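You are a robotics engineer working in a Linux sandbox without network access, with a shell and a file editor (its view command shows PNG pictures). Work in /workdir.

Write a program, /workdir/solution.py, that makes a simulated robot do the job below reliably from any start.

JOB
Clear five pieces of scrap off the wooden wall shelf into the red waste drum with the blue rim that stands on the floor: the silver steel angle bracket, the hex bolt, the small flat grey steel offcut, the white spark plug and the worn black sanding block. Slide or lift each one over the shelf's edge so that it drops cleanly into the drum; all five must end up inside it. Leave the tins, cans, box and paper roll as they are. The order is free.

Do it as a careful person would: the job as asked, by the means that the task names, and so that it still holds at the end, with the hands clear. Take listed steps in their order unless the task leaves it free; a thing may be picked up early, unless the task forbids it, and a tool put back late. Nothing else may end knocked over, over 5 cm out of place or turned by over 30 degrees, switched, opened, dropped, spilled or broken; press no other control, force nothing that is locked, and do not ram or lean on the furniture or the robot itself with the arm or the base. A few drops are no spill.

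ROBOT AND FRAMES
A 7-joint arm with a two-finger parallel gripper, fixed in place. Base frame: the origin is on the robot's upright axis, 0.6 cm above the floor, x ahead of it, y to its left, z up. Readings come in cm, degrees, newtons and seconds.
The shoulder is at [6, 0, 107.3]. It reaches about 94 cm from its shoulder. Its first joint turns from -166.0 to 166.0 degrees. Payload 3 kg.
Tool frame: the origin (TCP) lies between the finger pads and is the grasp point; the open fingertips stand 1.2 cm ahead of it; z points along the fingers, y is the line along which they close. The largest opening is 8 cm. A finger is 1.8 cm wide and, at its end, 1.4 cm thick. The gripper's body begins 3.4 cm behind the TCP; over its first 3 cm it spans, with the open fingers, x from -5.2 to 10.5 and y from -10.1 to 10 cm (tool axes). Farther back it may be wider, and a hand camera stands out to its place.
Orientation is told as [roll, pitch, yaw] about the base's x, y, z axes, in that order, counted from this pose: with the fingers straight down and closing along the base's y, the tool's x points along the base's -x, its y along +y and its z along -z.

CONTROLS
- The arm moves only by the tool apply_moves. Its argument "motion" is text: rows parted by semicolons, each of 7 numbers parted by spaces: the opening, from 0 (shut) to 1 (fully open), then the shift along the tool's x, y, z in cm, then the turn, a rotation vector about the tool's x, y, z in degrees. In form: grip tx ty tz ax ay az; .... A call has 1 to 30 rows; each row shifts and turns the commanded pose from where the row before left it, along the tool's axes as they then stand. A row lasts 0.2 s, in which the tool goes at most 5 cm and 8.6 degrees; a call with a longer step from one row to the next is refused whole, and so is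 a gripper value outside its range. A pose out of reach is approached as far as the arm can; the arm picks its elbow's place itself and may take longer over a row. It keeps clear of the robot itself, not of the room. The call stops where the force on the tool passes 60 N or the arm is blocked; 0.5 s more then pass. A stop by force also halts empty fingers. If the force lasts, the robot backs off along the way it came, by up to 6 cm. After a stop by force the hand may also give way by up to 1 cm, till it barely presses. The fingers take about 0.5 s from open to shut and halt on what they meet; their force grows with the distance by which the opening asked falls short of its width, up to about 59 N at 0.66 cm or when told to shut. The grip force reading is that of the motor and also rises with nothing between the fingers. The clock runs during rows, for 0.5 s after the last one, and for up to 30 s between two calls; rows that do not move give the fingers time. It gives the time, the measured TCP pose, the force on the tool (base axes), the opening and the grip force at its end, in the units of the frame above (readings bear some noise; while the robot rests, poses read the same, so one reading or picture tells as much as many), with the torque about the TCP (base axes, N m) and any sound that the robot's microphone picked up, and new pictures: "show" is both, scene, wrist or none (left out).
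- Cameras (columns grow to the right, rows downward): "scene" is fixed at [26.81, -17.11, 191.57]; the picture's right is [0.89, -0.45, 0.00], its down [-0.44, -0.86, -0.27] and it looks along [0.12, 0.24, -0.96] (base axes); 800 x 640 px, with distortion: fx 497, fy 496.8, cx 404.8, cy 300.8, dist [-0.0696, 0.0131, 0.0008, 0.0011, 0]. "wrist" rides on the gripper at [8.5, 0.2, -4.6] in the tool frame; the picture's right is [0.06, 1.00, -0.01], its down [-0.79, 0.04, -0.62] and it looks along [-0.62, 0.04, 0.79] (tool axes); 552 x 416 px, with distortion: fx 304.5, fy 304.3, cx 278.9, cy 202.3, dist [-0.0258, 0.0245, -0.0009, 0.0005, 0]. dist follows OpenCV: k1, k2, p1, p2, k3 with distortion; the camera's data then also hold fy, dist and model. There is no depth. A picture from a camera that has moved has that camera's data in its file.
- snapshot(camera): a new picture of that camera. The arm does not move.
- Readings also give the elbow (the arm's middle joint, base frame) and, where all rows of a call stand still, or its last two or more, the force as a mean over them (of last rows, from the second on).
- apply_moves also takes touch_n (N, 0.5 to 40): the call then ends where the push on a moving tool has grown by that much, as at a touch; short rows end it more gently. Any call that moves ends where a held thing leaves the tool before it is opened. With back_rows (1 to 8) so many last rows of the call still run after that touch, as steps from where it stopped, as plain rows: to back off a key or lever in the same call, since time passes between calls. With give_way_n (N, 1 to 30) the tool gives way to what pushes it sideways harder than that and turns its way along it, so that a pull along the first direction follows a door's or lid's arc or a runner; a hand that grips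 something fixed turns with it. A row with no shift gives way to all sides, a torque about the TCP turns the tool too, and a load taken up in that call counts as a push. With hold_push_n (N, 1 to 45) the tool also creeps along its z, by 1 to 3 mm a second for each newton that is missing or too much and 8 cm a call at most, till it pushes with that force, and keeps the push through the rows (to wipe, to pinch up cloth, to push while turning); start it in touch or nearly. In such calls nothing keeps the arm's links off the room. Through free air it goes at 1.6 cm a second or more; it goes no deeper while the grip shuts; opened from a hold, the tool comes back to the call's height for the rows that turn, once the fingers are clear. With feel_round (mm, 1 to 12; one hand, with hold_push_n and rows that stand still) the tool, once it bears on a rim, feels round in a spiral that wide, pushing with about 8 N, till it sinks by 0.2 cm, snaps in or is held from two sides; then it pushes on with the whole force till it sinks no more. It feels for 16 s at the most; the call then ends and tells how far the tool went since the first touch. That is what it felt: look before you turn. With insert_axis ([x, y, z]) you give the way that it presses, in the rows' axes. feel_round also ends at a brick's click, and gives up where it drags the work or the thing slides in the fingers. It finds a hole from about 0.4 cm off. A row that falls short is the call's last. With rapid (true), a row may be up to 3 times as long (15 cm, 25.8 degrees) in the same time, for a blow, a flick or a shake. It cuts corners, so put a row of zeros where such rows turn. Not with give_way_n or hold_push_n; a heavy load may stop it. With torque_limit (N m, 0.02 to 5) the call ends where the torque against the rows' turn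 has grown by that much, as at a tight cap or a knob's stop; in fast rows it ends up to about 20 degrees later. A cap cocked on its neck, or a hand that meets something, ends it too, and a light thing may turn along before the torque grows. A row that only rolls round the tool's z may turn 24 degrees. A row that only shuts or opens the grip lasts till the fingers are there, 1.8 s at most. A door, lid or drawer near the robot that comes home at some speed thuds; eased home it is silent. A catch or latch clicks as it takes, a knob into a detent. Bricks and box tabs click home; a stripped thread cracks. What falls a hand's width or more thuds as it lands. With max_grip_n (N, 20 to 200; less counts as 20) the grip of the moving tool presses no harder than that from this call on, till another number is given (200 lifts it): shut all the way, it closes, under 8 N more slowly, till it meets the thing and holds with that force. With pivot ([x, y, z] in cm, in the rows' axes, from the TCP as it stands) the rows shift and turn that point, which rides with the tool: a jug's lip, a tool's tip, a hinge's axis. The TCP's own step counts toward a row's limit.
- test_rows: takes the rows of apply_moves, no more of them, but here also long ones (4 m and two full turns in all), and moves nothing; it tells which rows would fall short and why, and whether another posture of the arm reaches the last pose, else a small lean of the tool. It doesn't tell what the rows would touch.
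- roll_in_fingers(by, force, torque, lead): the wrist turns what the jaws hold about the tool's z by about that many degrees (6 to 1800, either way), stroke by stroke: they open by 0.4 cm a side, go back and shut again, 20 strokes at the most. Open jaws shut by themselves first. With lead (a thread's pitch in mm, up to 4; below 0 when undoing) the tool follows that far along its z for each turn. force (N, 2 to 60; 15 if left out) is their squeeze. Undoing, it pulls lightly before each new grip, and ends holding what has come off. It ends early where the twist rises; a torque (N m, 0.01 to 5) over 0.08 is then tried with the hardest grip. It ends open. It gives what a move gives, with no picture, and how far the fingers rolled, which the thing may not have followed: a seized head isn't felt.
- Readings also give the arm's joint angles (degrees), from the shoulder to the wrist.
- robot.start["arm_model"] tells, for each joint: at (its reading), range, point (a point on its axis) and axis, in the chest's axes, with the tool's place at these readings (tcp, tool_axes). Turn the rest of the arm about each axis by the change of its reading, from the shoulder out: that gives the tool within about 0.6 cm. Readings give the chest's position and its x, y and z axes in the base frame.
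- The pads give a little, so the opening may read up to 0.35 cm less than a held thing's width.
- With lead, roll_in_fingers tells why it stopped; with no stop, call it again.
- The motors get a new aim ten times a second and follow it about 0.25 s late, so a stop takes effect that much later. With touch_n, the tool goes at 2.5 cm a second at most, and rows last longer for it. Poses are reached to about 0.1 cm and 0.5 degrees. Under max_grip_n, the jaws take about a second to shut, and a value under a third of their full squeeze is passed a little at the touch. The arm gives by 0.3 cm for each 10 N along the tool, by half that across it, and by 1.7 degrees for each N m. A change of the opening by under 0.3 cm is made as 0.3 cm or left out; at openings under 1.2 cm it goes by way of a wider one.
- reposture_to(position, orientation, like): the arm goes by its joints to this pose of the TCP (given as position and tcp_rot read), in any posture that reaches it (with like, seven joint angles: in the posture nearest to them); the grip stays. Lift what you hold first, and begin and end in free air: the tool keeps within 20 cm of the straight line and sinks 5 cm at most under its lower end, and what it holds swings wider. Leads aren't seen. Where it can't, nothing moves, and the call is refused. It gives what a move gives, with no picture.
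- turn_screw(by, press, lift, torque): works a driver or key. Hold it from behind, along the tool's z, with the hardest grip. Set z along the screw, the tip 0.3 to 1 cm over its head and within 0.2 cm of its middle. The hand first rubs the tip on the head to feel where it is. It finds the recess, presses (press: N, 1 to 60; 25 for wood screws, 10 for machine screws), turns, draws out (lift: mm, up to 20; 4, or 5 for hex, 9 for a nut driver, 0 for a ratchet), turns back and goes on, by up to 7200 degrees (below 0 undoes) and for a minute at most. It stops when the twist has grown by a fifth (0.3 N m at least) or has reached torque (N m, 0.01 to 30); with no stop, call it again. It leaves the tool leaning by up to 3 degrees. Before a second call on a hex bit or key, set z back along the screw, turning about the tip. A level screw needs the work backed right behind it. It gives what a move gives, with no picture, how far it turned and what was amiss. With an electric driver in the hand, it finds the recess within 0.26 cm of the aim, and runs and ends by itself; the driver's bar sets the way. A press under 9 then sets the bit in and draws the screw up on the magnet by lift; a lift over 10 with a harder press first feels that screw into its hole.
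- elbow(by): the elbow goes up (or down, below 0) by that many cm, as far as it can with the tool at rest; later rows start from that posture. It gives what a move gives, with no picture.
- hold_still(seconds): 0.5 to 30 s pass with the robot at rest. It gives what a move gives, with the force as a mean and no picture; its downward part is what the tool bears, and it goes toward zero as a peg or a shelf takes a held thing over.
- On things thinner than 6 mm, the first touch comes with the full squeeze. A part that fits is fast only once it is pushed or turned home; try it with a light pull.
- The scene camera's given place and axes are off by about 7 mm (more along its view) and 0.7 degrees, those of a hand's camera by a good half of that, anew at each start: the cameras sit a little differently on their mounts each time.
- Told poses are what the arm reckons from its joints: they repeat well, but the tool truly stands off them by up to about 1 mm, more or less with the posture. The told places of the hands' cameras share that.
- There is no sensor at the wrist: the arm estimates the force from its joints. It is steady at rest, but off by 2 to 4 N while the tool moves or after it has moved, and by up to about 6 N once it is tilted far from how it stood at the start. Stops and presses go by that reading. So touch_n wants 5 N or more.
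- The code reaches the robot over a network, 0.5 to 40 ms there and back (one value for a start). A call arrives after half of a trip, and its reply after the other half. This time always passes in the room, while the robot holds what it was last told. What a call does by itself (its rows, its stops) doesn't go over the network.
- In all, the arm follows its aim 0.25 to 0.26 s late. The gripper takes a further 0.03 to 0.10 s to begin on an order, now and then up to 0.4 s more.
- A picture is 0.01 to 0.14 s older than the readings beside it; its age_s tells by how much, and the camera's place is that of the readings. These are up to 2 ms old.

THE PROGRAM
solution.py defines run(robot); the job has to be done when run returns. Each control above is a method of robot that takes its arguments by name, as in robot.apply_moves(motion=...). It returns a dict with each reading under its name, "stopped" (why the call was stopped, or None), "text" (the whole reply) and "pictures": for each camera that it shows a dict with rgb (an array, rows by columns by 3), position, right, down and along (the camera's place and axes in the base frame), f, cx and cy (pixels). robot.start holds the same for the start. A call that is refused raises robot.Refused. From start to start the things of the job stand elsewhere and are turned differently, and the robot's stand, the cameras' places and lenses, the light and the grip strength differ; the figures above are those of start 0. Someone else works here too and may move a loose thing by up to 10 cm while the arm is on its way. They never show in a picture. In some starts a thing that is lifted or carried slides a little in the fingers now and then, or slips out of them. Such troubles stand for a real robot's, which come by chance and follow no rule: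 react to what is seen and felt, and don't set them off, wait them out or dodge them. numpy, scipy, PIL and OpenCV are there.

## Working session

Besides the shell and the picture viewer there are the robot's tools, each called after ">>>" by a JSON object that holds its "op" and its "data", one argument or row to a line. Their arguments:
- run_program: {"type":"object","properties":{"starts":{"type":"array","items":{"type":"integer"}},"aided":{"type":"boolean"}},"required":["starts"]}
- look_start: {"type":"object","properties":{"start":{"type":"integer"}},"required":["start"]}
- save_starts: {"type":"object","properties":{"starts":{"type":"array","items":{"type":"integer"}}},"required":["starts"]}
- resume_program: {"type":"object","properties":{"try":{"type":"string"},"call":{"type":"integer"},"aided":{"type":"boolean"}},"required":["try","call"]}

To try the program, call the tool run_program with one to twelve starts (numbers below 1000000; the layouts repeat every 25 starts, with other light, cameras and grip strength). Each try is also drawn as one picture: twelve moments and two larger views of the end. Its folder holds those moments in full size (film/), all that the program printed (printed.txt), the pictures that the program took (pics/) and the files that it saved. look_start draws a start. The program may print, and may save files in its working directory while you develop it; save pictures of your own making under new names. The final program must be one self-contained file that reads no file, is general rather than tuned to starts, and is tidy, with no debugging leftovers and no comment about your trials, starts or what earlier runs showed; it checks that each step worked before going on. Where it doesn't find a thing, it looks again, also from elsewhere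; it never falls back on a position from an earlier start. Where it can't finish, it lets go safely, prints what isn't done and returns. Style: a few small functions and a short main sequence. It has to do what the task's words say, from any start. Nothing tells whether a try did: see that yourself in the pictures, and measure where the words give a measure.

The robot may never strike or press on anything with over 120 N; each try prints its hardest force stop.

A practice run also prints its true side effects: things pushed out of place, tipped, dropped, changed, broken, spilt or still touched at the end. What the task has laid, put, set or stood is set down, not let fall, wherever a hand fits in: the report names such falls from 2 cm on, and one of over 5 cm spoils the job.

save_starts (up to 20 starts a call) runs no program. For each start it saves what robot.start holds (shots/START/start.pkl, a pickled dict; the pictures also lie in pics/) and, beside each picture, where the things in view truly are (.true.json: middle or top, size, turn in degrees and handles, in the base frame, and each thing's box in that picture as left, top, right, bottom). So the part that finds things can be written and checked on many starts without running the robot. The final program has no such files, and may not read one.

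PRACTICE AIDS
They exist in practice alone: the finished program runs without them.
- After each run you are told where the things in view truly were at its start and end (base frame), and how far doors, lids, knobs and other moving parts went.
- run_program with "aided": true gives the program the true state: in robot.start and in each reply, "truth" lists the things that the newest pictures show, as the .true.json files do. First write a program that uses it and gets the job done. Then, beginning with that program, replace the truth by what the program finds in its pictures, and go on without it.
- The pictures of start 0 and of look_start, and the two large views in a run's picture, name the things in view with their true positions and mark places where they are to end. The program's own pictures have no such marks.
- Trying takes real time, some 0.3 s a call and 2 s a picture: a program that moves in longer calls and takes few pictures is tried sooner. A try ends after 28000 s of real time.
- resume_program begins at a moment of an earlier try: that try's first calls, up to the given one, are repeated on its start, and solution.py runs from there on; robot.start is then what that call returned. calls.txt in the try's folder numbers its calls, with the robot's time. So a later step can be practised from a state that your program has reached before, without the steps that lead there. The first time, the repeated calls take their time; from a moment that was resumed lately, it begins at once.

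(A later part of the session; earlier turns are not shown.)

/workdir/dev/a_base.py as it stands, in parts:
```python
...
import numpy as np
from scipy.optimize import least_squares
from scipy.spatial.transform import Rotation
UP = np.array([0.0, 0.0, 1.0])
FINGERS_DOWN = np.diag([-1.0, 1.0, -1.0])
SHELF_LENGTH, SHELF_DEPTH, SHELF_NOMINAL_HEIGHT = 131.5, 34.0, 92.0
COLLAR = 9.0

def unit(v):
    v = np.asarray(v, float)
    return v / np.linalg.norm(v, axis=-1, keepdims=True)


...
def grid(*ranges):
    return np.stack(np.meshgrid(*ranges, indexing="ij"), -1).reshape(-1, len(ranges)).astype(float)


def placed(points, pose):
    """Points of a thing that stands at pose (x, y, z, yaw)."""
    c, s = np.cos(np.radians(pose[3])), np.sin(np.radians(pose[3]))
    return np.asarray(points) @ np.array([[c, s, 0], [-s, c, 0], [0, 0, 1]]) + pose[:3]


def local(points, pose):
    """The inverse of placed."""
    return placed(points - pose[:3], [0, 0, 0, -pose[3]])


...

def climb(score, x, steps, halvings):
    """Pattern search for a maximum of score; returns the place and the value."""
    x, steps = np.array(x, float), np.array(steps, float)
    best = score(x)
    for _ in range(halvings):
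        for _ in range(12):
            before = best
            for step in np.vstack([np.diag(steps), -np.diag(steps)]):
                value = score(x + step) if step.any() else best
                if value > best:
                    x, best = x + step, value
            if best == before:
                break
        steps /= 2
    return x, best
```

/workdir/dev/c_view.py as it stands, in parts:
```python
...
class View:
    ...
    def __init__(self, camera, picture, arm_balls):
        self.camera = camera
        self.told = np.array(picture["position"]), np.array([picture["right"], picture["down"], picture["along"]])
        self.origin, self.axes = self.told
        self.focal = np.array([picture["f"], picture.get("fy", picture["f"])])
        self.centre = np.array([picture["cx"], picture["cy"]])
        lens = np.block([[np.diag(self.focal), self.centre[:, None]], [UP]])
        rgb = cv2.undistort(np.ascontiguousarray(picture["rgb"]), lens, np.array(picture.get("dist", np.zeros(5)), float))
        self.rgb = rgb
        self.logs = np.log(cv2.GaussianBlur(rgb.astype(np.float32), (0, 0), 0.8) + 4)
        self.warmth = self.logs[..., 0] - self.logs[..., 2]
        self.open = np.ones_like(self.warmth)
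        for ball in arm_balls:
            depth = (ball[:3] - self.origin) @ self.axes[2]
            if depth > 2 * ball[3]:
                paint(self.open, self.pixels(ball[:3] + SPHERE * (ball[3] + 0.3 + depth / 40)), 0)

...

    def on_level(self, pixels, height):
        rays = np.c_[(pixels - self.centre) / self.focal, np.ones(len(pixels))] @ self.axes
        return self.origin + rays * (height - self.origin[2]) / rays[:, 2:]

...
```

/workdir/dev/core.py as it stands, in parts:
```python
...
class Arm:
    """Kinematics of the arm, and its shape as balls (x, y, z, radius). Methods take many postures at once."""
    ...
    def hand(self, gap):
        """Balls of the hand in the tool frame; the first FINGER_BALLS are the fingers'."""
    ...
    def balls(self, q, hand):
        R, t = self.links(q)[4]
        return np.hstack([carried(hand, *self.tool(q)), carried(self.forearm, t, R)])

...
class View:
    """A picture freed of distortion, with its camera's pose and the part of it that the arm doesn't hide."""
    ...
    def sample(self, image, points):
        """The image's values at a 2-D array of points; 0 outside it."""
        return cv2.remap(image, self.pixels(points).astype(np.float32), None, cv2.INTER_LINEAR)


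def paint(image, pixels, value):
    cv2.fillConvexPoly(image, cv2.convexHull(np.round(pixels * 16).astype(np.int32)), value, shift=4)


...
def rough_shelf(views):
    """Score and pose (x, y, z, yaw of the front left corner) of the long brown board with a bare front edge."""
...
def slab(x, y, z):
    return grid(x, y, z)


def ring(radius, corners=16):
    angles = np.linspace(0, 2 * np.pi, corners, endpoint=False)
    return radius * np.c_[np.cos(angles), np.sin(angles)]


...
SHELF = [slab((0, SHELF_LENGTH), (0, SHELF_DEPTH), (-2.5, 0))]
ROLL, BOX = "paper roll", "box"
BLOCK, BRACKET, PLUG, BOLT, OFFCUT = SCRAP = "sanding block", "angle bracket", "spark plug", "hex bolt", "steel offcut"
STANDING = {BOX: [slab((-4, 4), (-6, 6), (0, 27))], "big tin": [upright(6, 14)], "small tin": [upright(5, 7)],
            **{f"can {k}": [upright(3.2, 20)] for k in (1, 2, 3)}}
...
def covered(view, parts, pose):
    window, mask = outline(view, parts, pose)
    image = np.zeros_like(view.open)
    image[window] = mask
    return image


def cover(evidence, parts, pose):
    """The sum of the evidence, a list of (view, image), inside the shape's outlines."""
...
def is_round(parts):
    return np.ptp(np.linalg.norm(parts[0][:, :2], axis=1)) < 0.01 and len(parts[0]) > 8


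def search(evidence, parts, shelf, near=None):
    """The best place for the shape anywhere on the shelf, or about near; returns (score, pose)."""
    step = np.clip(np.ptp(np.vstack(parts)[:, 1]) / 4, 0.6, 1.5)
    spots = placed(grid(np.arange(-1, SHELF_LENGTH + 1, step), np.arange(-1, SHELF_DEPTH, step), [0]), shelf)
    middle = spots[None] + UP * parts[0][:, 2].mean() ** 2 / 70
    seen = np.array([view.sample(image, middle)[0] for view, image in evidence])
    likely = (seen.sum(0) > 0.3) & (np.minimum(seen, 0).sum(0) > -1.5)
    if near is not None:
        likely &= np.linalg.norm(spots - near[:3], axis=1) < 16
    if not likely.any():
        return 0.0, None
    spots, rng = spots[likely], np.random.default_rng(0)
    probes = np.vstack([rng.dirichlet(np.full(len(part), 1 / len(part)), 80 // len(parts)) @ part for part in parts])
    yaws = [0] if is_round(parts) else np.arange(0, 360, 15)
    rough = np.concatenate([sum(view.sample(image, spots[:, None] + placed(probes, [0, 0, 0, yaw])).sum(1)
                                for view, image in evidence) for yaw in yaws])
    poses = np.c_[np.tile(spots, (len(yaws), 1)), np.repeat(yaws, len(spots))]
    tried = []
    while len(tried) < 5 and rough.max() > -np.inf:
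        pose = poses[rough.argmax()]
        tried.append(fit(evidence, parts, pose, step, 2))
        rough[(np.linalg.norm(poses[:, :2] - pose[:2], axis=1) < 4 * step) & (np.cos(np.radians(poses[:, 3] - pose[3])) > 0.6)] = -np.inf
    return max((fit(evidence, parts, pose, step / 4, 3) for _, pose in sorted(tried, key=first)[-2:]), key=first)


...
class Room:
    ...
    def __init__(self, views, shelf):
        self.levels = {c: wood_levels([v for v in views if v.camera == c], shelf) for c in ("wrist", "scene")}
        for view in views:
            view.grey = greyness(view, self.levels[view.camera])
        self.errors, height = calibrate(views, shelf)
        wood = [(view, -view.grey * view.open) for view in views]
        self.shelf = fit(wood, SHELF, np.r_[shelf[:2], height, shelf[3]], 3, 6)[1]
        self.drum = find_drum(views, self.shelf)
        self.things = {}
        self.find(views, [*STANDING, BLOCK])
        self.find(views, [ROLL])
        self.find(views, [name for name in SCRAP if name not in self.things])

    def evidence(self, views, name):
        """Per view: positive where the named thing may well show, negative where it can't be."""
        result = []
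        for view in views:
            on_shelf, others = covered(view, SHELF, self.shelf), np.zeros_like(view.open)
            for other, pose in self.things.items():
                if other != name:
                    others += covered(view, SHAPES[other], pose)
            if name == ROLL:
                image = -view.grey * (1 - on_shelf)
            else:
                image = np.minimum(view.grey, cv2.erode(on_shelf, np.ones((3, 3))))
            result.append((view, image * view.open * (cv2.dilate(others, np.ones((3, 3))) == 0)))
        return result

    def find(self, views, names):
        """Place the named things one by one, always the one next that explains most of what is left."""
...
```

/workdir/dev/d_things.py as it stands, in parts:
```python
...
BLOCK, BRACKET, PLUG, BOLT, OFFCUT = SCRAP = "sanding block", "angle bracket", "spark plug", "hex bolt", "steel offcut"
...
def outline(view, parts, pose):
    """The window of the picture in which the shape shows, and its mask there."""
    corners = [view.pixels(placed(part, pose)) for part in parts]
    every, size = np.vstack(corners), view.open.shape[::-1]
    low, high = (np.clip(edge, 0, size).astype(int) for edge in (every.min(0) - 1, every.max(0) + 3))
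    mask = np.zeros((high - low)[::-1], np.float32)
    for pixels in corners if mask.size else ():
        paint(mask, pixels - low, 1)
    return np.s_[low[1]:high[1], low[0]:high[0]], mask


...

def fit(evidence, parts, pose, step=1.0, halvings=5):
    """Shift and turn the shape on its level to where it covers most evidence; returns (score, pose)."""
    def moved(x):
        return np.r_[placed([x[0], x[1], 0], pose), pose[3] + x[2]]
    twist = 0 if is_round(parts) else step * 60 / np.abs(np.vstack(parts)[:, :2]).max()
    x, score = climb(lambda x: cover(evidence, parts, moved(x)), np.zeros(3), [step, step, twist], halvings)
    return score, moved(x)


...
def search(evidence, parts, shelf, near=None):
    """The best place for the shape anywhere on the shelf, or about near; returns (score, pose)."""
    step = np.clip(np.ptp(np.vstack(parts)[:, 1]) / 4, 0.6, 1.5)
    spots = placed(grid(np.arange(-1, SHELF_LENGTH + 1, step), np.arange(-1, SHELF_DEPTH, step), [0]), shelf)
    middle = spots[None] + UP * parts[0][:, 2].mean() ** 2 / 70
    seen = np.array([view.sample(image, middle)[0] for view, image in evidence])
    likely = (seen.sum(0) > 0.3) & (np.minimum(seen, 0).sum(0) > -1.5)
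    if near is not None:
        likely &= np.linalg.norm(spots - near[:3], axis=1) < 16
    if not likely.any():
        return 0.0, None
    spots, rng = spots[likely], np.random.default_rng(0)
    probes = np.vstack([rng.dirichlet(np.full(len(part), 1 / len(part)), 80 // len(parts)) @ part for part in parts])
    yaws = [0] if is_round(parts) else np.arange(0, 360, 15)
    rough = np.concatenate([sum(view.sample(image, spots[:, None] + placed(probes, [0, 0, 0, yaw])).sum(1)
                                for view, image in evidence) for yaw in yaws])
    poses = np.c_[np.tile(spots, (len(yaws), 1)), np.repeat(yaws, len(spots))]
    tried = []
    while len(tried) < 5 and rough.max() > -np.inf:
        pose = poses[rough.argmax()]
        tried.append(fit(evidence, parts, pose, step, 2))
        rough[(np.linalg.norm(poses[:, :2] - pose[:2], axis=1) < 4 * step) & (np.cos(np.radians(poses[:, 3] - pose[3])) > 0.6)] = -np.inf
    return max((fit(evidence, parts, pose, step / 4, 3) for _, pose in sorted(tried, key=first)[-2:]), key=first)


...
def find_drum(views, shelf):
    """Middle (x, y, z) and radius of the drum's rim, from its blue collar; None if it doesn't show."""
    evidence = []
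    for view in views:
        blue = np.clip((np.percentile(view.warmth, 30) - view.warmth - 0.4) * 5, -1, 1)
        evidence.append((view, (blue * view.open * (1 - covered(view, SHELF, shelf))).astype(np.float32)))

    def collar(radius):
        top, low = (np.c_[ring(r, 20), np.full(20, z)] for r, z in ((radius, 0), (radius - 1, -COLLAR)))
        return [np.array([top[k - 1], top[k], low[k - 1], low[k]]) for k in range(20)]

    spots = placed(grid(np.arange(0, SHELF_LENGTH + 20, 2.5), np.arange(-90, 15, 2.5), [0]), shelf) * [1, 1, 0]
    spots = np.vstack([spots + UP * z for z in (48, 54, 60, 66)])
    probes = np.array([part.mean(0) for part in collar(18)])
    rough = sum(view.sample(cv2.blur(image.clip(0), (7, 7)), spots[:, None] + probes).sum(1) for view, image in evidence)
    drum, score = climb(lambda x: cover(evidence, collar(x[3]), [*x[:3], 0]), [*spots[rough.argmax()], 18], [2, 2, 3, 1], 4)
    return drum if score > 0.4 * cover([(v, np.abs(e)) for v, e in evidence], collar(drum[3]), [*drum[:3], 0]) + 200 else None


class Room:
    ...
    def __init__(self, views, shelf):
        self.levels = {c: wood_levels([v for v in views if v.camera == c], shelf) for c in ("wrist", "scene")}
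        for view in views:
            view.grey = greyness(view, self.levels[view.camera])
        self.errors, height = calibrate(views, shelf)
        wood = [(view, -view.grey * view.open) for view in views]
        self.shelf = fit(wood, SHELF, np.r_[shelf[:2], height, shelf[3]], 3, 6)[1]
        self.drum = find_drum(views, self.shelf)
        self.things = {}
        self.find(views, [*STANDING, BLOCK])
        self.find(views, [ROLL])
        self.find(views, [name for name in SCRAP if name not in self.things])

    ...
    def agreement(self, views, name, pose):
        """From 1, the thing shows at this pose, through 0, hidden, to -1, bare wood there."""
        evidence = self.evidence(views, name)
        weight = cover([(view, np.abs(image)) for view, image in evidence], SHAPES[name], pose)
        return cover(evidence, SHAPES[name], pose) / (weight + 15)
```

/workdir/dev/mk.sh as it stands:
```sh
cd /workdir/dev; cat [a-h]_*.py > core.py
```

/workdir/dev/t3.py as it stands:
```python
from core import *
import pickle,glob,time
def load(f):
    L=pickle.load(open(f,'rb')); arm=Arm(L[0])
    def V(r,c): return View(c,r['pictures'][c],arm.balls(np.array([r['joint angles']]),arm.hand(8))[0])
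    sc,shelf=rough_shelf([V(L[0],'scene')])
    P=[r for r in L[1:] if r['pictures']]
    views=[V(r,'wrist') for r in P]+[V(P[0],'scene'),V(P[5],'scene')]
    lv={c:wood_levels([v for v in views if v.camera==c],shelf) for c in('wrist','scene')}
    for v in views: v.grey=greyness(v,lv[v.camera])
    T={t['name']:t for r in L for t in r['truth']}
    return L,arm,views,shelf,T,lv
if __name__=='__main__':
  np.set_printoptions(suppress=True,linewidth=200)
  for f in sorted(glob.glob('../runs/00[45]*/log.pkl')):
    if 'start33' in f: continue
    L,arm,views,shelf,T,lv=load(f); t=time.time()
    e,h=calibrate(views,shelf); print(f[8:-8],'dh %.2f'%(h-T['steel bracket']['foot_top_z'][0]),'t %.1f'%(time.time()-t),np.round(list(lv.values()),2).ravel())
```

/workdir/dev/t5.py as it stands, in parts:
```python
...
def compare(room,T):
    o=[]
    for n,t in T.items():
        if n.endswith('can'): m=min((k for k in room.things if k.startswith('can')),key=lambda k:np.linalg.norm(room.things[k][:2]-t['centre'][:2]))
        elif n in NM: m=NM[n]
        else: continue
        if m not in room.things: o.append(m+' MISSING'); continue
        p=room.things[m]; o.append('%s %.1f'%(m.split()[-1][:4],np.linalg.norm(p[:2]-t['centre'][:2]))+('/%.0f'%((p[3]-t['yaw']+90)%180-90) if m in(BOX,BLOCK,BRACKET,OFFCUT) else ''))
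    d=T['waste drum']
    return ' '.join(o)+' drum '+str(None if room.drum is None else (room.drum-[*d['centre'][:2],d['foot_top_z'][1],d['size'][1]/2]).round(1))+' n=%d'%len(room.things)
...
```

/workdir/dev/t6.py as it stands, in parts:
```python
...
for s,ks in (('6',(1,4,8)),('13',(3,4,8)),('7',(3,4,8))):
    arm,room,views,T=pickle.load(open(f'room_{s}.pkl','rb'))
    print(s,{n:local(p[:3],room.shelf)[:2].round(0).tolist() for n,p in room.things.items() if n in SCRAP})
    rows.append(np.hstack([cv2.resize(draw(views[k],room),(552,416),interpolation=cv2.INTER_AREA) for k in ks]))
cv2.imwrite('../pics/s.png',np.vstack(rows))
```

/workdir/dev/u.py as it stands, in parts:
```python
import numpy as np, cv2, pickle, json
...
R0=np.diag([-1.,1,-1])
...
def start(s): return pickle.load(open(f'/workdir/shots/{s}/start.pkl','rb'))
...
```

View /workdir/pics/s.png

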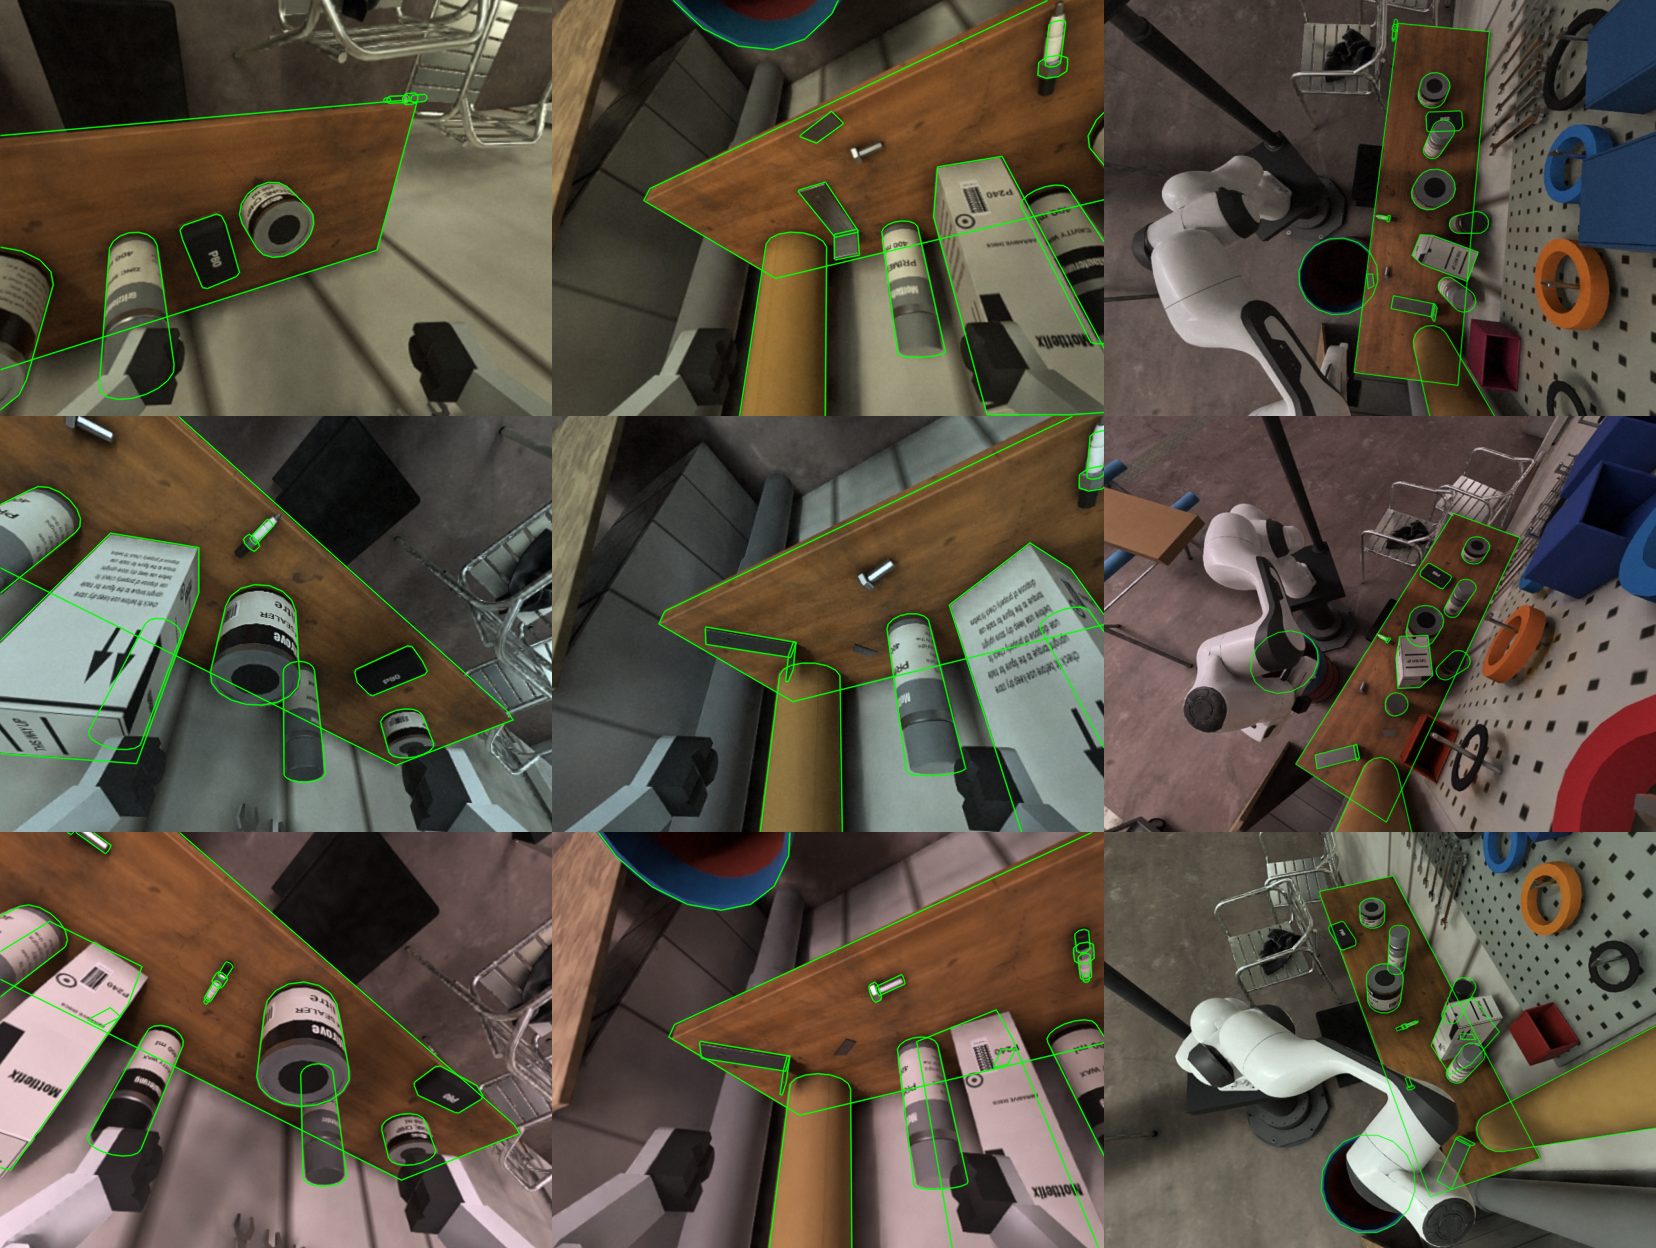

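```bash
cd /workdir/dev; python3 - <<'EOF'
s=open('d_things.py').read()
s=s.replace('''    middle = spots[None] + UP * parts[0][:, 2].mean() ** 2 / 70
    seen = np.array([view.sample(image, middle)[0] for view, image in evidence])
    likely = (seen.sum(0) > 0.3) & (np.minimum(seen, 0).sum(0) > -1.5)
''','''    middle = parts[0][:, 2].mean()
    core = np.array([spots + UP * min(middle, 1), spots + UP * max(min(middle, 1), middle / 2)])
    seen = np.vstack([view.sample(image, core) for view, image in evidence])
    likely = seen.sum(0) + 2 * np.minimum(seen, 0).sum(0) > 0.5
''')
s=s.replace("while len(tried) < 5 and","while len(tried) < (4 if is_round(parts) else 10) and")
s=s.replace('''        self.find(views, [ROLL])
''','''        for name in [ROLL, *STANDING]:
            self.find(views, [name])
''')
s=s.replace('''on_shelf, others = covered(view, SHELF, self.shelf), np''','''others = np''').replace("(1 - on_shelf)","(1 - covered(view, SHELF, self.shelf))").replace("cv2.erode(on_shelf, np.ones((3, 3)))","covered(view, SURELY_SHELF, self.shelf)")
s=s.replace('''ROLL, BOX =''','''SURELY_SHELF = [slab((0.4, SHELF_LENGTH - 0.4), (0.3, SHELF_DEPTH - 0.5), (-2.2, 0))]
ROLL, BOX =''')
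open('d_things.py','w').write(s)
EOF
sed -i 's/131.5, 34.0, 92.0/131.5, 33.5, 92.0/' a_base.py; sh mk.sh; python3 t5.py | cut -c1-150
cat > t7.py <<'EOF'
from u import start,truth
from core import *
u,v,w=np.arange(-40,200,2.),np.arange(-110,44,2.),np.arange(-92,100,2.)
G=grid(u,v,w); N=np.zeros(len(G),np.float32); A=np.zeros((3,len(G)),np.float32)
for s in range(100):
    if s%25 in(12,16,20,24): continue
    d=start(s); arm=Arm(d); V=View('scene',d['pictures']['scene'],arm.balls(np.array([d['joint angles']]),arm.hand(8))[0])
    sc,p=rough_shelf([V]); P=placed(G,p).reshape(len(u),-1,3)
    r=V.logs[...,0]-V.logs[...,1]; r-=np.median(r); wm=V.warmth-np.median(V.warmth)
    im=np.dstack([V.open,(wm<-.4)*V.open,((wm>.2)&(r<.6))*V.open,(r>.6)*V.open]).astype(np.float32)
    o=V.sample(im,P).reshape(-1,4); N+=o[:,0]; A+=o[:,1:].T
F=(A/(N+1)).reshape(3,len(u),len(v),len(w))>.84
from scipy import ndimage
for c in range(3):
    lab,n=ndimage.label(F[c])
    for i,sl in enumerate(ndimage.find_objects(lab)):
        if (lab==i+1).sum()>15: print('BWR'[c],[(a[s][0],a[s][-1]) for a,s in zip((u.astype(int).tolist(),v.astype(int).tolist(),w.astype(int).tolist()),sl)])
for k in range(0,len(w),8):
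    i,j=np.nonzero(F[1][:,:,k]&(v<-3)[None]&(u>100)[:,None])
    if len(i): print('ply w',w[k],'near end',u[i[j==j.max()]].min(),v[j.max()],'far end',u[i[j==j.min()]].min(),v[j.min()],'umin',u[i.min()])
EOF
python3 t7.py
cat > t8.py <<'EOF'
from t5 import *
for f in sorted(glob.glob('room_*.pkl'))[:7]:
    arm,room,views,T=pickle.load(open(f,'rb')); d=T['waste drum']
    ev=[(v,(np.clip((np.percentile(v.warmth, 30) - v.warmth - 0.4) * 5, -1, 1)*v.open*(1-covered(v,SHELF,room.shelf))).astype(np.float32)) for v in views]
    def sc(x):
        R=d['size'][1]/2
        top,tin,low=(np.c_[ring(r,20),np.full(20,z)] for r,z in((R+x[0],0),(R+x[0]-1,0),(R+x[1],-x[2])))
        return cover(ev,[np.array([top[k-1],top[k],tin[k-1],tin[k],low[k-1],low[k]]) for k in range(20)],[*d['centre'][:2],d['foot_top_z'][1],0])
    print(d['size'],climb(sc,[0,-1,9],[.5,.5,2],4))
EOF
python3 t8.py
```

```text
start3 t6 brac 0.1/-0 bolt 0.1 offc 0.0/1 plug 0.2 bloc 0.1/-2 1 0.1 tin 0.1 2 0.1 tin 0.2 box 0.1/1 3 0.1 roll 0.5 drum [0.  0.1 0.2 0.8] n=12 [131.6
start6 t7 brac 0.1/0 bolt 0.1 offc 0.1/4 plug 0.2 bloc 0.0/0 tin 0.2 1 0.1 box 0.1/-0 3 0.7 2 0.3 tin 0.2 roll 0.6 drum [-0.   0.1  1.9  0.6] n=12 [13
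start1 t6 brac 0.3/-1 bolt 0.3 offc 0.3/1 plug 0.3 bloc 0.2/-0 tin 0.6 tin 0.4 2 0.4 box 0.3/1 3 1.7 1 0.5 roll 0.3 drum [-0.1  0.1  2.3  0.6] n=12 [1
start10 t6 brac 0.1/1 bolt 0.2 offc 0.1/3 plug 0.3 bloc 0.1/0 box 0.1/-1 tin 0.2 tin 0.2 2 0.0 3 0.1 1 0.1 roll 0.3 drum [ 0.  -0.3  1.2  0.8] n=12 [1
start11 t6 brac 0.2/0 bolt 0.0 offc 0.5/0 plug 0.3 bloc 0.1/-1 tin 0.3 box 0.0/1 3 1.3 2 0.4 1 0.5 tin 0.4 roll 0.7 drum [-0.1  0.7  3.   0.3] n=12 [1
start13 t7 brac 0.1/-0 bolt 0.1 offc 0.2/-1 plug 0.2 bloc 0.3/1 tin 0.1 box 0.2/0 2 0.0 1 22.7 tin 0.3 1 0.0 roll 0.4 drum [ 0.1  0.9  3.1 -0.1] n=11 
start14 t7 brac 0.3/1 bolt 0.1 offc 0.2/5 plug 0.1 bloc 0.1/0 1 0.1 box 0.2/-0 2 0.2 tin 0.1 roll 0.6 tin 0.2 3 0.1 drum [-0.5  1.2  4.9 -0.1] n=12 [1
start15 t6 brac 0.7/1 bolt 0.3 offc 0.4/2 plug 0.0 bloc 0.2/0 tin 0.5 tin 0.5 2 0.1 3 0.4 box 0.2/-1 1 0.3 roll 0.5 drum [0.6 0.5 0.9 0.6] n=12 [132.3
start17 t7 brac 0.5/-0 bolt 0.1 offc 0.2/1 plug 0.3 bloc 0.2/-1 tin 0.3 2 0.1 tin 0.3 3 0.5 box 0.1/0 1 0.1 roll 0.5 drum [0.2 0.  0.6 0.9] n=12 [131.
start25 t7 brac 0.2/-0 bolt 0.1 offc 0.1/1 plug 0.3 bloc 0.2/2 tin 0.3 1 0.1 tin 0.1 3 0.7 box 0.0/0 2 0.4 roll 0.2 drum [ 0.5  1.7  4.1 -0.3] n=12 [1
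start37 t6 brac 0.2/1 bolt 0.2 offc 0.1/3 plug 0.1 bloc 0.1/-0 1 0.1 tin 0.1 2 1.2 tin 0.5 box 0.1/0 3 0.8 roll 0.9 drum [-0.   0.2  0.8  0.9] n=12 [1
start4 t6 brac 0.2/-0 bolt 0.1 offc 0.1/2 plug 0.3 bloc 0.1/2 tin 0.3 tin 0.1 3 0.2 2 0.1 box 0.2/0 1 0.1 roll 1.0 drum [0.  0.3 2.  0.6] n=12 [131.5 
start7 t6 brac 0.1/1 bolt 0.1 steel offcut MISSING plug 0.2 bloc 0.1/1 tin 0.1 box 0.0/1 2 0.2 3 1.4 tin 0.3 1 0.1 roll 0.6 drum [-0.  -0.   1.4  0.8]
B [(54, 66), (24, 34), (64, 78)]
B [(68, 90), (24, 34), (60, 86)]
W [(-40, 142), (0, 42), (-92, 76)]
W [(-32, -16), (32, 38), (-72, -48)]
W [(50, 68), (24, 34), (-12, 16)]
W [(66, 92), (-110, -78), (-6, 42)]
W [(144, 198), (-28, -2), (-92, 16)]
W [(182, 198), (-6, -2), (-4, 10)]
R [(102, 108), (24, 32), (30, 46)]
ply w -92.0 near end 186.0 -16.0 far end 160.0 -28.0 umin 160.0
ply w -76.0 near end 180.0 -14.0 far end 164.0 -26.0 umin 156.0
ply w -60.0 near end 198.0 -6.0 far end 150.0 -22.0 umin 148.0
ply w -44.0 near end 196.0 -4.0 far end 146.0 -18.0 umin 146.0
ply w -28.0 near end 176.0 -4.0 far end 146.0 -14.0 umin 146.0
ply w -12.0 near end 164.0 -4.0 far end 164.0 -12.0 umin 144.0
ply w 4.0 near end 148.0 -4.0 far end 162.0 -10.0 umin 148.0
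[36.2, 35.3, 61.0] (array([ 1.1875,  0.125 , 12.75  ]), 19527.601440429688)
[34.5, 33.6, 57.0] (array([ 1.375 ,  0.1875, 11.75  ]), 33111.27893066406)
[38.7, 37.7, 53.9] (array([ 1.25 , -0.375,  9.5  ]), 14192.74609375)
[35.0, 34.2, 60.7] (array([ 1.0625,  0.    , 12.    ]), 10569.429344177246)
[38.3, 37.3, 57.5] (array([ 1.125,  0.125, 12.   ]), 11401.910652160645)
[37.3, 36.3, 53.7] (array([ 0.8125,  0.4375, 12.25  ]), 16328.49267578125)
[36.1, 35.2, 55.6] (array([ 1.1875,  0.3125, 11.5   ]), 26854.043851852417)
```

```bash
cd /workdir/dev; sed -i 's/^COLLAR = 9.0/COLLAR = 12.0/' a_base.py; sh mk.sh
cat > t9.py <<'EOF'
from t5 import *
rows=[]
for s in ('7','13','14','3'):
    arm,room,views,T=pickle.load(open(f'room_{s}.pkl','rb')); t=T['steel offcut']; g=np.arange(-70,70)*.1
    P=placed(grid(g,g,[0]),np.array([*t['centre'],t['yaw']])).reshape(140,140,3); row=[]
    for k in (4,5,7,8):
        v=views[k]; gr,wd=room.levels[v.camera]
        im=(255*(v.sample(v.rgb,P)[:,:,::-1]/255)**.7).astype(np.uint8); x=(wd-v.sample(v.warmth,P))/(wd-gr)
        print(s,k,'%.2f'%x[60:80,66:74].mean(),'wood %.2f+-%.2f'%(np.median(x),np.subtract(*np.percentile(x,[75,25]))),end='; ')
        row+=[im,cv2.applyColorMap(np.clip((x+.5)*150,0,255).astype(np.uint8),cv2.COLORMAP_JET)]
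    rows.append(np.hstack(row)); print()
cv2.imwrite('../pics/s.png',np.vstack(rows))
EOF
python3 t9.py
```

```text
7 4 0.73 wood -0.06+-0.13; 7 5 0.97 wood -0.03+-0.12; 7 7 0.92 wood 0.01+-0.10; 7 8 0.88 wood 0.75+-0.98; 
13 4 0.96 wood -0.02+-0.28; 13 5 1.02 wood -0.02+-0.16; 13 7 1.01 wood 0.03+-0.14; 13 8 0.99 wood 0.04+-0.12; 
14 4 0.97 wood 0.03+-0.30; 14 5 1.03 wood 0.03+-0.14; 14 7 0.95 wood 0.06+-0.27; 14 8 0.96 wood 0.04+-0.25; 
3 4 1.05 wood 0.06+-0.24; 3 5 1.05 wood 0.05+-0.24; 3 7 1.02 wood 0.10+-0.27; 3 8 1.01 wood 0.09+-0.25; 
```

View /workdir/pics/s.png

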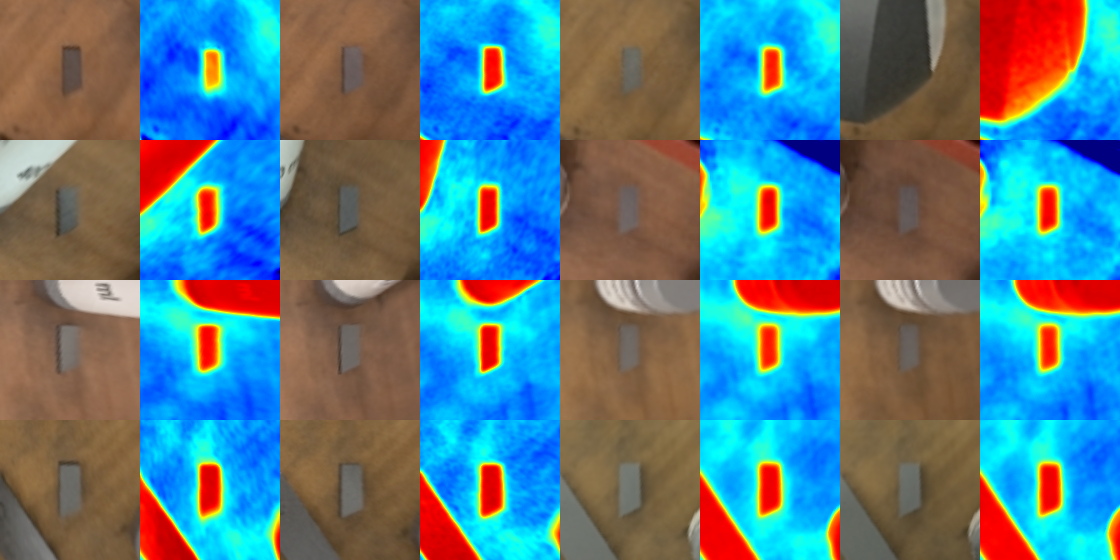

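```bash
cd /workdir/dev; python3 - <<'EOF'
s=open('d_things.py').read()
s=s.replace('''    mask = np.zeros((high - low)[::-1], np.float32)
    for pixels in corners if mask.size else ():
        paint(mask, pixels - low, 1)
    return np.s_[low[1]:high[1], low[0]:high[0]], mask
''','''    window, (width, height) = np.s_[low[1]:high[1], low[0]:high[0]], high - low
    if not width * height:
        return window, np.zeros((height, width), np.float32)
    fine = 4 if width * height < 6000 else 2
    mask = np.zeros((height * fine, width * fine), np.uint8)
    for pixels in corners:
        paint(mask, (pixels - low + 0.5) * fine - 0.5, 255)
    return window, cv2.resize(mask, (width, height), interpolation=cv2.INTER_AREA) * np.float32(1 / 255)
''')
open('d_things.py','w').write(s)
s=open('t5.py').read()
s=s[:s.index('    wood = [')]+'''    print(f[17:-8],'t%.0f'%t,compare(room,T),'\\n    agree',' '.join('%s %.2f'%(n[-4:],a) for n,p in room.things.items() if (a:=room.agreement(views,n,p))<.8))
    pickle.dump((arm,room,views,T),open('room_%s.pkl'%f[17:-8],'wb'))
'''
s=s.replace("p=room.things[m]; o.append","p=room.things[m]\n        if np.linalg.norm(p[:2]-t['centre'][:2])>.45: o.append")
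open('t5.py','w').write(s)
EOF
sh mk.sh; python3 t5.py
```

```text
3 t7  drum [0.  0.3 1.4 0.8] n=12 
    agree an 2 0.76 plug 0.79 bolt 0.68
6 t7 roll 0.6 drum [0.2 0.1 1.5 0.9] n=12 
    agree an 3 0.79 fcut 0.67 bolt 0.58
1 t7 tin 0.5 3 1.6 drum [-0.1  0.2  1.9  0.9] n=12 
    agree bolt 0.72 fcut 0.80
10 t7  drum [-0.2 -0.3  2.   0.8] n=12 
    agree an 3 0.73 bolt 0.76 fcut 0.74
11 t7 3 1.2 roll 0.7 drum [0.1 0.2 1.9 0.8] n=12 
    agree an 3 0.71 bolt 0.73 fcut 0.60
13 t7 bolt 21.4 steel offcut MISSING spark plug MISSING 1 22.7 drum [-0.2  0.2  0.5  0.9] n=9 
    agree 
14 t7  drum [-1.4  2.   9.  -1.1] n=12 
    agree bolt 0.67
15 t7 brac 0.7/-0 tin 0.6 roll 0.6 drum [0.5 0.3 2.  0.7] n=12 
    agree bolt 0.78
17 t8 brac 0.5/0 drum [0.  0.1 1.8 0.9] n=12 
    agree an 3 0.75 cket 0.58 bolt 0.79 plug 0.74
25 t8 3 0.7 drum [-0.   2.4  8.6 -1.3] n=12 
    agree an 3 0.79 plug 0.78 bolt 0.79
37 t7 2 1.2 tin 0.5 3 0.7 roll 1.2 drum [-0.   0.1  1.2  0.9] n=12 
    agree cket 0.76 plug 0.78 bolt 0.71
4 t8 roll 1.1 drum [0.2 0.3 1.6 0.8] n=12 
    agree an 2 0.77
7 t8 steel offcut MISSING 3 1.2 roll 0.5 drum [0.1 0.1 1.8 0.8] n=11 
    agree an 3 0.68 bolt 0.69
```

```bash
cd /workdir/dev; cat > t10.py <<'EOF'
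from t5 import *
np.set_printoptions(suppress=True,precision=1,linewidth=200)
for s,tn,n in (('7','steel offcut',OFFCUT),('13','steel offcut',OFFCUT),('13','spark plug',PLUG),('13','cavity wax can','can 3'),('17','steel bracket',BRACKET)):
    arm,room,views,T=pickle.load(open(f'room_{s}.pkl','rb')); t=T[tn]
    if s=='13': room.things.pop(BOLT)
    ev=room.evidence(views,n)
    sc,p=max((fit(ev,SHAPES[n],np.array([*t['centre'][:2],room.shelf[2],t['yaw']+a]),.3,3) for a in (0,90,180,270)),key=first)
    print(s,n,round(sc),p,round(room.agreement(views,n,p),2),[round(cover([e],SHAPES[n],p)) for e in ev])
    sc,p=search(ev,SHAPES[n],room.shelf); print('   search',round(sc),p,local(p[:3],room.shelf),round(room.agreement(views,n,p),2),[round(cover([e],SHAPES[n],p)) for e in ev])
EOF
python3 t10.py
```

```text
7 steel offcut 247 [ 70.7 -32.5  91.9 -48. ] 0.28 [-37, 0, -98, 0, 18, 227, 0, 137, 0]
   search 2 [82.9  1.9 91.9 60.6] [76.3 31.6  0. ] 0.1 [2, 0, 0, 0, 0, 0, 0, 0, 0]
13 steel offcut 607 [  89.4   19.5   92.7 -110. ] 0.74 [0, 0, -23, 0, 112, 206, 0, 155, 157]
   search 1567 [55.1 30.7 92.7 36.6] [76.7  4.2  0. ] 0.57 [-40, 0, 31, 240, 859, 344, 0, 66, 67]
13 spark plug 3151 [55.1 30.1 92.7 36.6] 0.89 [215, 0, 418, 463, 1298, 574, 0, 91, 90]
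   search 3155 [55.1 30.1 92.7 36.9] [77.1  3.8  0. ] 0.88 [218, 0, 423, 461, 1301, 568, 0, 92, 91]
13 can 3 695 [ 75.2  46.8  92.7 -13. ] 0.42 [-30, 0, 0, 0, 0, 0, 0, 375, 350]
   search 697 [75.3 46.7 92.7  0. ] [78.2 29.9  0. ] 0.42 [-25, 0, 0, 0, 0, 0, 0, 373, 349]
17 angle bracket 4299 [ 57.  -62.3  92.5 108. ] 0.58 [151, 0, 237, 0, 8, 1923, 194, 890, 895]
   search 4303 [ 57.  -62.3  92.5 108.2] [121.8  11.1   0. ] 0.58 [152, 0, 239, 0, 13, 1920, 197, 889, 893]
```

```bash
cd /workdir/dev; python3 - <<'EOF'
import re
s=open('a_base.py').read()
s=s[:s.index('def climb')]+'''def climb(score, x, steps, fineness):
    """The nearest maximum of score, to within fineness times the first steps; returns (score, place)."""
    x, moves = np.array(x, float), np.diag(steps)[np.array(steps) != 0]
    simplex = np.vstack([np.zeros(len(moves)), np.eye(len(moves))])
    found = minimize(lambda k: -score(x + k @ moves), simplex[0], method="Nelder-Mead",
                     options={"initial_simplex": simplex, "xatol": fineness, "fatol": np.inf, "maxfev": 300})
    return -found.fun, x + found.x @ moves


'''
s=s.replace('import least_squares','import least_squares, minimize')
open('a_base.py','w').write(s)
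s=open('d_things.py').read()
s=s.replace('step=1.0, halvings=5','step=1.0, fineness=0.03').replace('x, score = climb(lambda x: cover(evidence, parts, moved(x)), np.zeros(3), [step, step, twist], halvings)','score, x = climb(lambda x: cover(evidence, parts, moved(x)), np.zeros(3), [step, step, twist], fineness)')
s=s.replace('pose, step, 2))','pose, step, 0.4))').replace('step / 4, 3)','step / 2, 0.05)').replace('shelf[3]], 3, 6)','shelf[3]], 3, 0.01)')
s=s.replace('drum, score = climb','score, drum = climb').replace('[2, 2, 3, 1], 4)','[2, 2, 4, 1], 0.03)')
s=s.replace('''    rough = np.concatenate([sum(view.sample(image, spots[:, None] + placed(probes, [0, 0, 0, yaw])).sum(1)
                                for view, image in evidence) for yaw in yaws])''','''    rough = np.concatenate([sum(view.sample(image, spots[:, None] + placed(probes, [0, 0, 0, yaw])).sum(1) * view.scale(spots) ** 2
                                for view, image in evidence) for yaw in yaws])''')
s=s.replace("seen.sum(0) + 2 * np.minimum(seen, 0).sum(0) > 0.5","seen.sum(0) + np.minimum(seen, 0).sum(0) > 0.3")
s=s.replace('''        for name in [ROLL, *STANDING]:
            self.find(views, [name])
        self.find(views, [name for name in SCRAP if name not in self.things])
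''','''        for name in [ROLL, *STANDING, BRACKET, PLUG]:
            self.find(views, [name])
        self.find(views, [BOLT, OFFCUT])
''')
s=s.replace("> 0.45:","> 0.3:").replace("covered(view, SURELY_SHELF, self.shelf))","covered(view, SURELY_SHELF, self.shelf)) * (view.steepness if name in SCRAP else 1)")
open('d_things.py','w').write(s)
s=open('c_view.py').read()
s=s.replace('''        for ball in arm_balls:''','''        rows, columns = self.open.shape
        rays = self.rays(grid(np.arange(rows), np.arange(columns))[:, ::-1])
        self.steepness = (np.clip(-unit(rays)[:, 2], 0, 1) ** 3).reshape(rows, columns).astype(np.float32)
        for ball in arm_balls:''')
s=s.replace('''    def on_level(self, pixels, height):
        rays = np.c_[(pixels - self.centre) / self.focal, np.ones(len(pixels))] @ self.axes
''','''    def scale(self, points):
        """Pixels to the centimetre at these points."""
        return self.focal[0] / np.linalg.norm(points - self.origin, axis=-1)

    def rays(self, pixels):
        return np.c_[(pixels - self.centre) / self.focal, np.ones(len(pixels))] @ self.axes

    def on_level(self, pixels, height):
        rays = self.rays(pixels)
''')
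open('c_view.py','w').write(s)
EOF
sh mk.sh; python3 t5.py | paste - - | cut -c1-170
```

```text
3 t6 roll 0.5 drum [0.1 0.2 1.4 0.8] n=12 	    agree an 2 0.76 plug 0.75 bolt 0.72
6 t6 roll 0.6 drum [0.1 0.1 1.7 0.9] n=12 	    agree fcut 0.74 bolt 0.64
1 t6 tin 0.6 3 1.7 drum [-0.1  0.2  1.3  1. ] n=12 	    agree bolt 0.75
10 t6  drum [-0.1 -0.2  1.7  0.9] n=12 	    agree an 3 0.74 plug 0.76 bolt 0.75
11 t6 3 1.1 roll 0.7 drum [ 0.2 -0.   0.8  1. ] n=12 	    agree an 3 0.70 bolt 0.76 fcut 0.65
13 t6 3 0.8 drum [-0.2  0.   0.1  1. ] n=12 	    agree an 3 0.42
14 t6  drum [-0.1  0.2  1.5  0.8] n=12 	    agree bolt 0.73
15 t6 brac 0.7/0 tin 0.6 roll 0.6 drum [0.5 0.4 2.  0.7] n=12 	    agree bolt 0.79
17 t6 brac 0.6/0 drum [ 0.1 -0.   1.6  0.9] n=12 	    agree an 3 0.75 cket 0.64 plug 0.70
25 t6 3 0.6 drum [0.2 0.4 1.4 0.7] n=12 	    agree an 3 0.78 plug 0.74
37 t6 2 1.4 tin 0.5 3 0.6 roll 0.6 drum [-0.   0.1  1.3  0.9] n=12 	    agree cket 0.69 plug 0.78 bolt 0.74
4 t6 roll 1.0 drum [0.1 0.2 1.6 0.8] n=12 	    agree an 2 0.77
7 t5 3 1.4 roll 0.5 drum [ 0.1 -0.1  1.2  1. ] n=12 	    agree an 3 0.70 bolt 0.72 fcut 0.58
```

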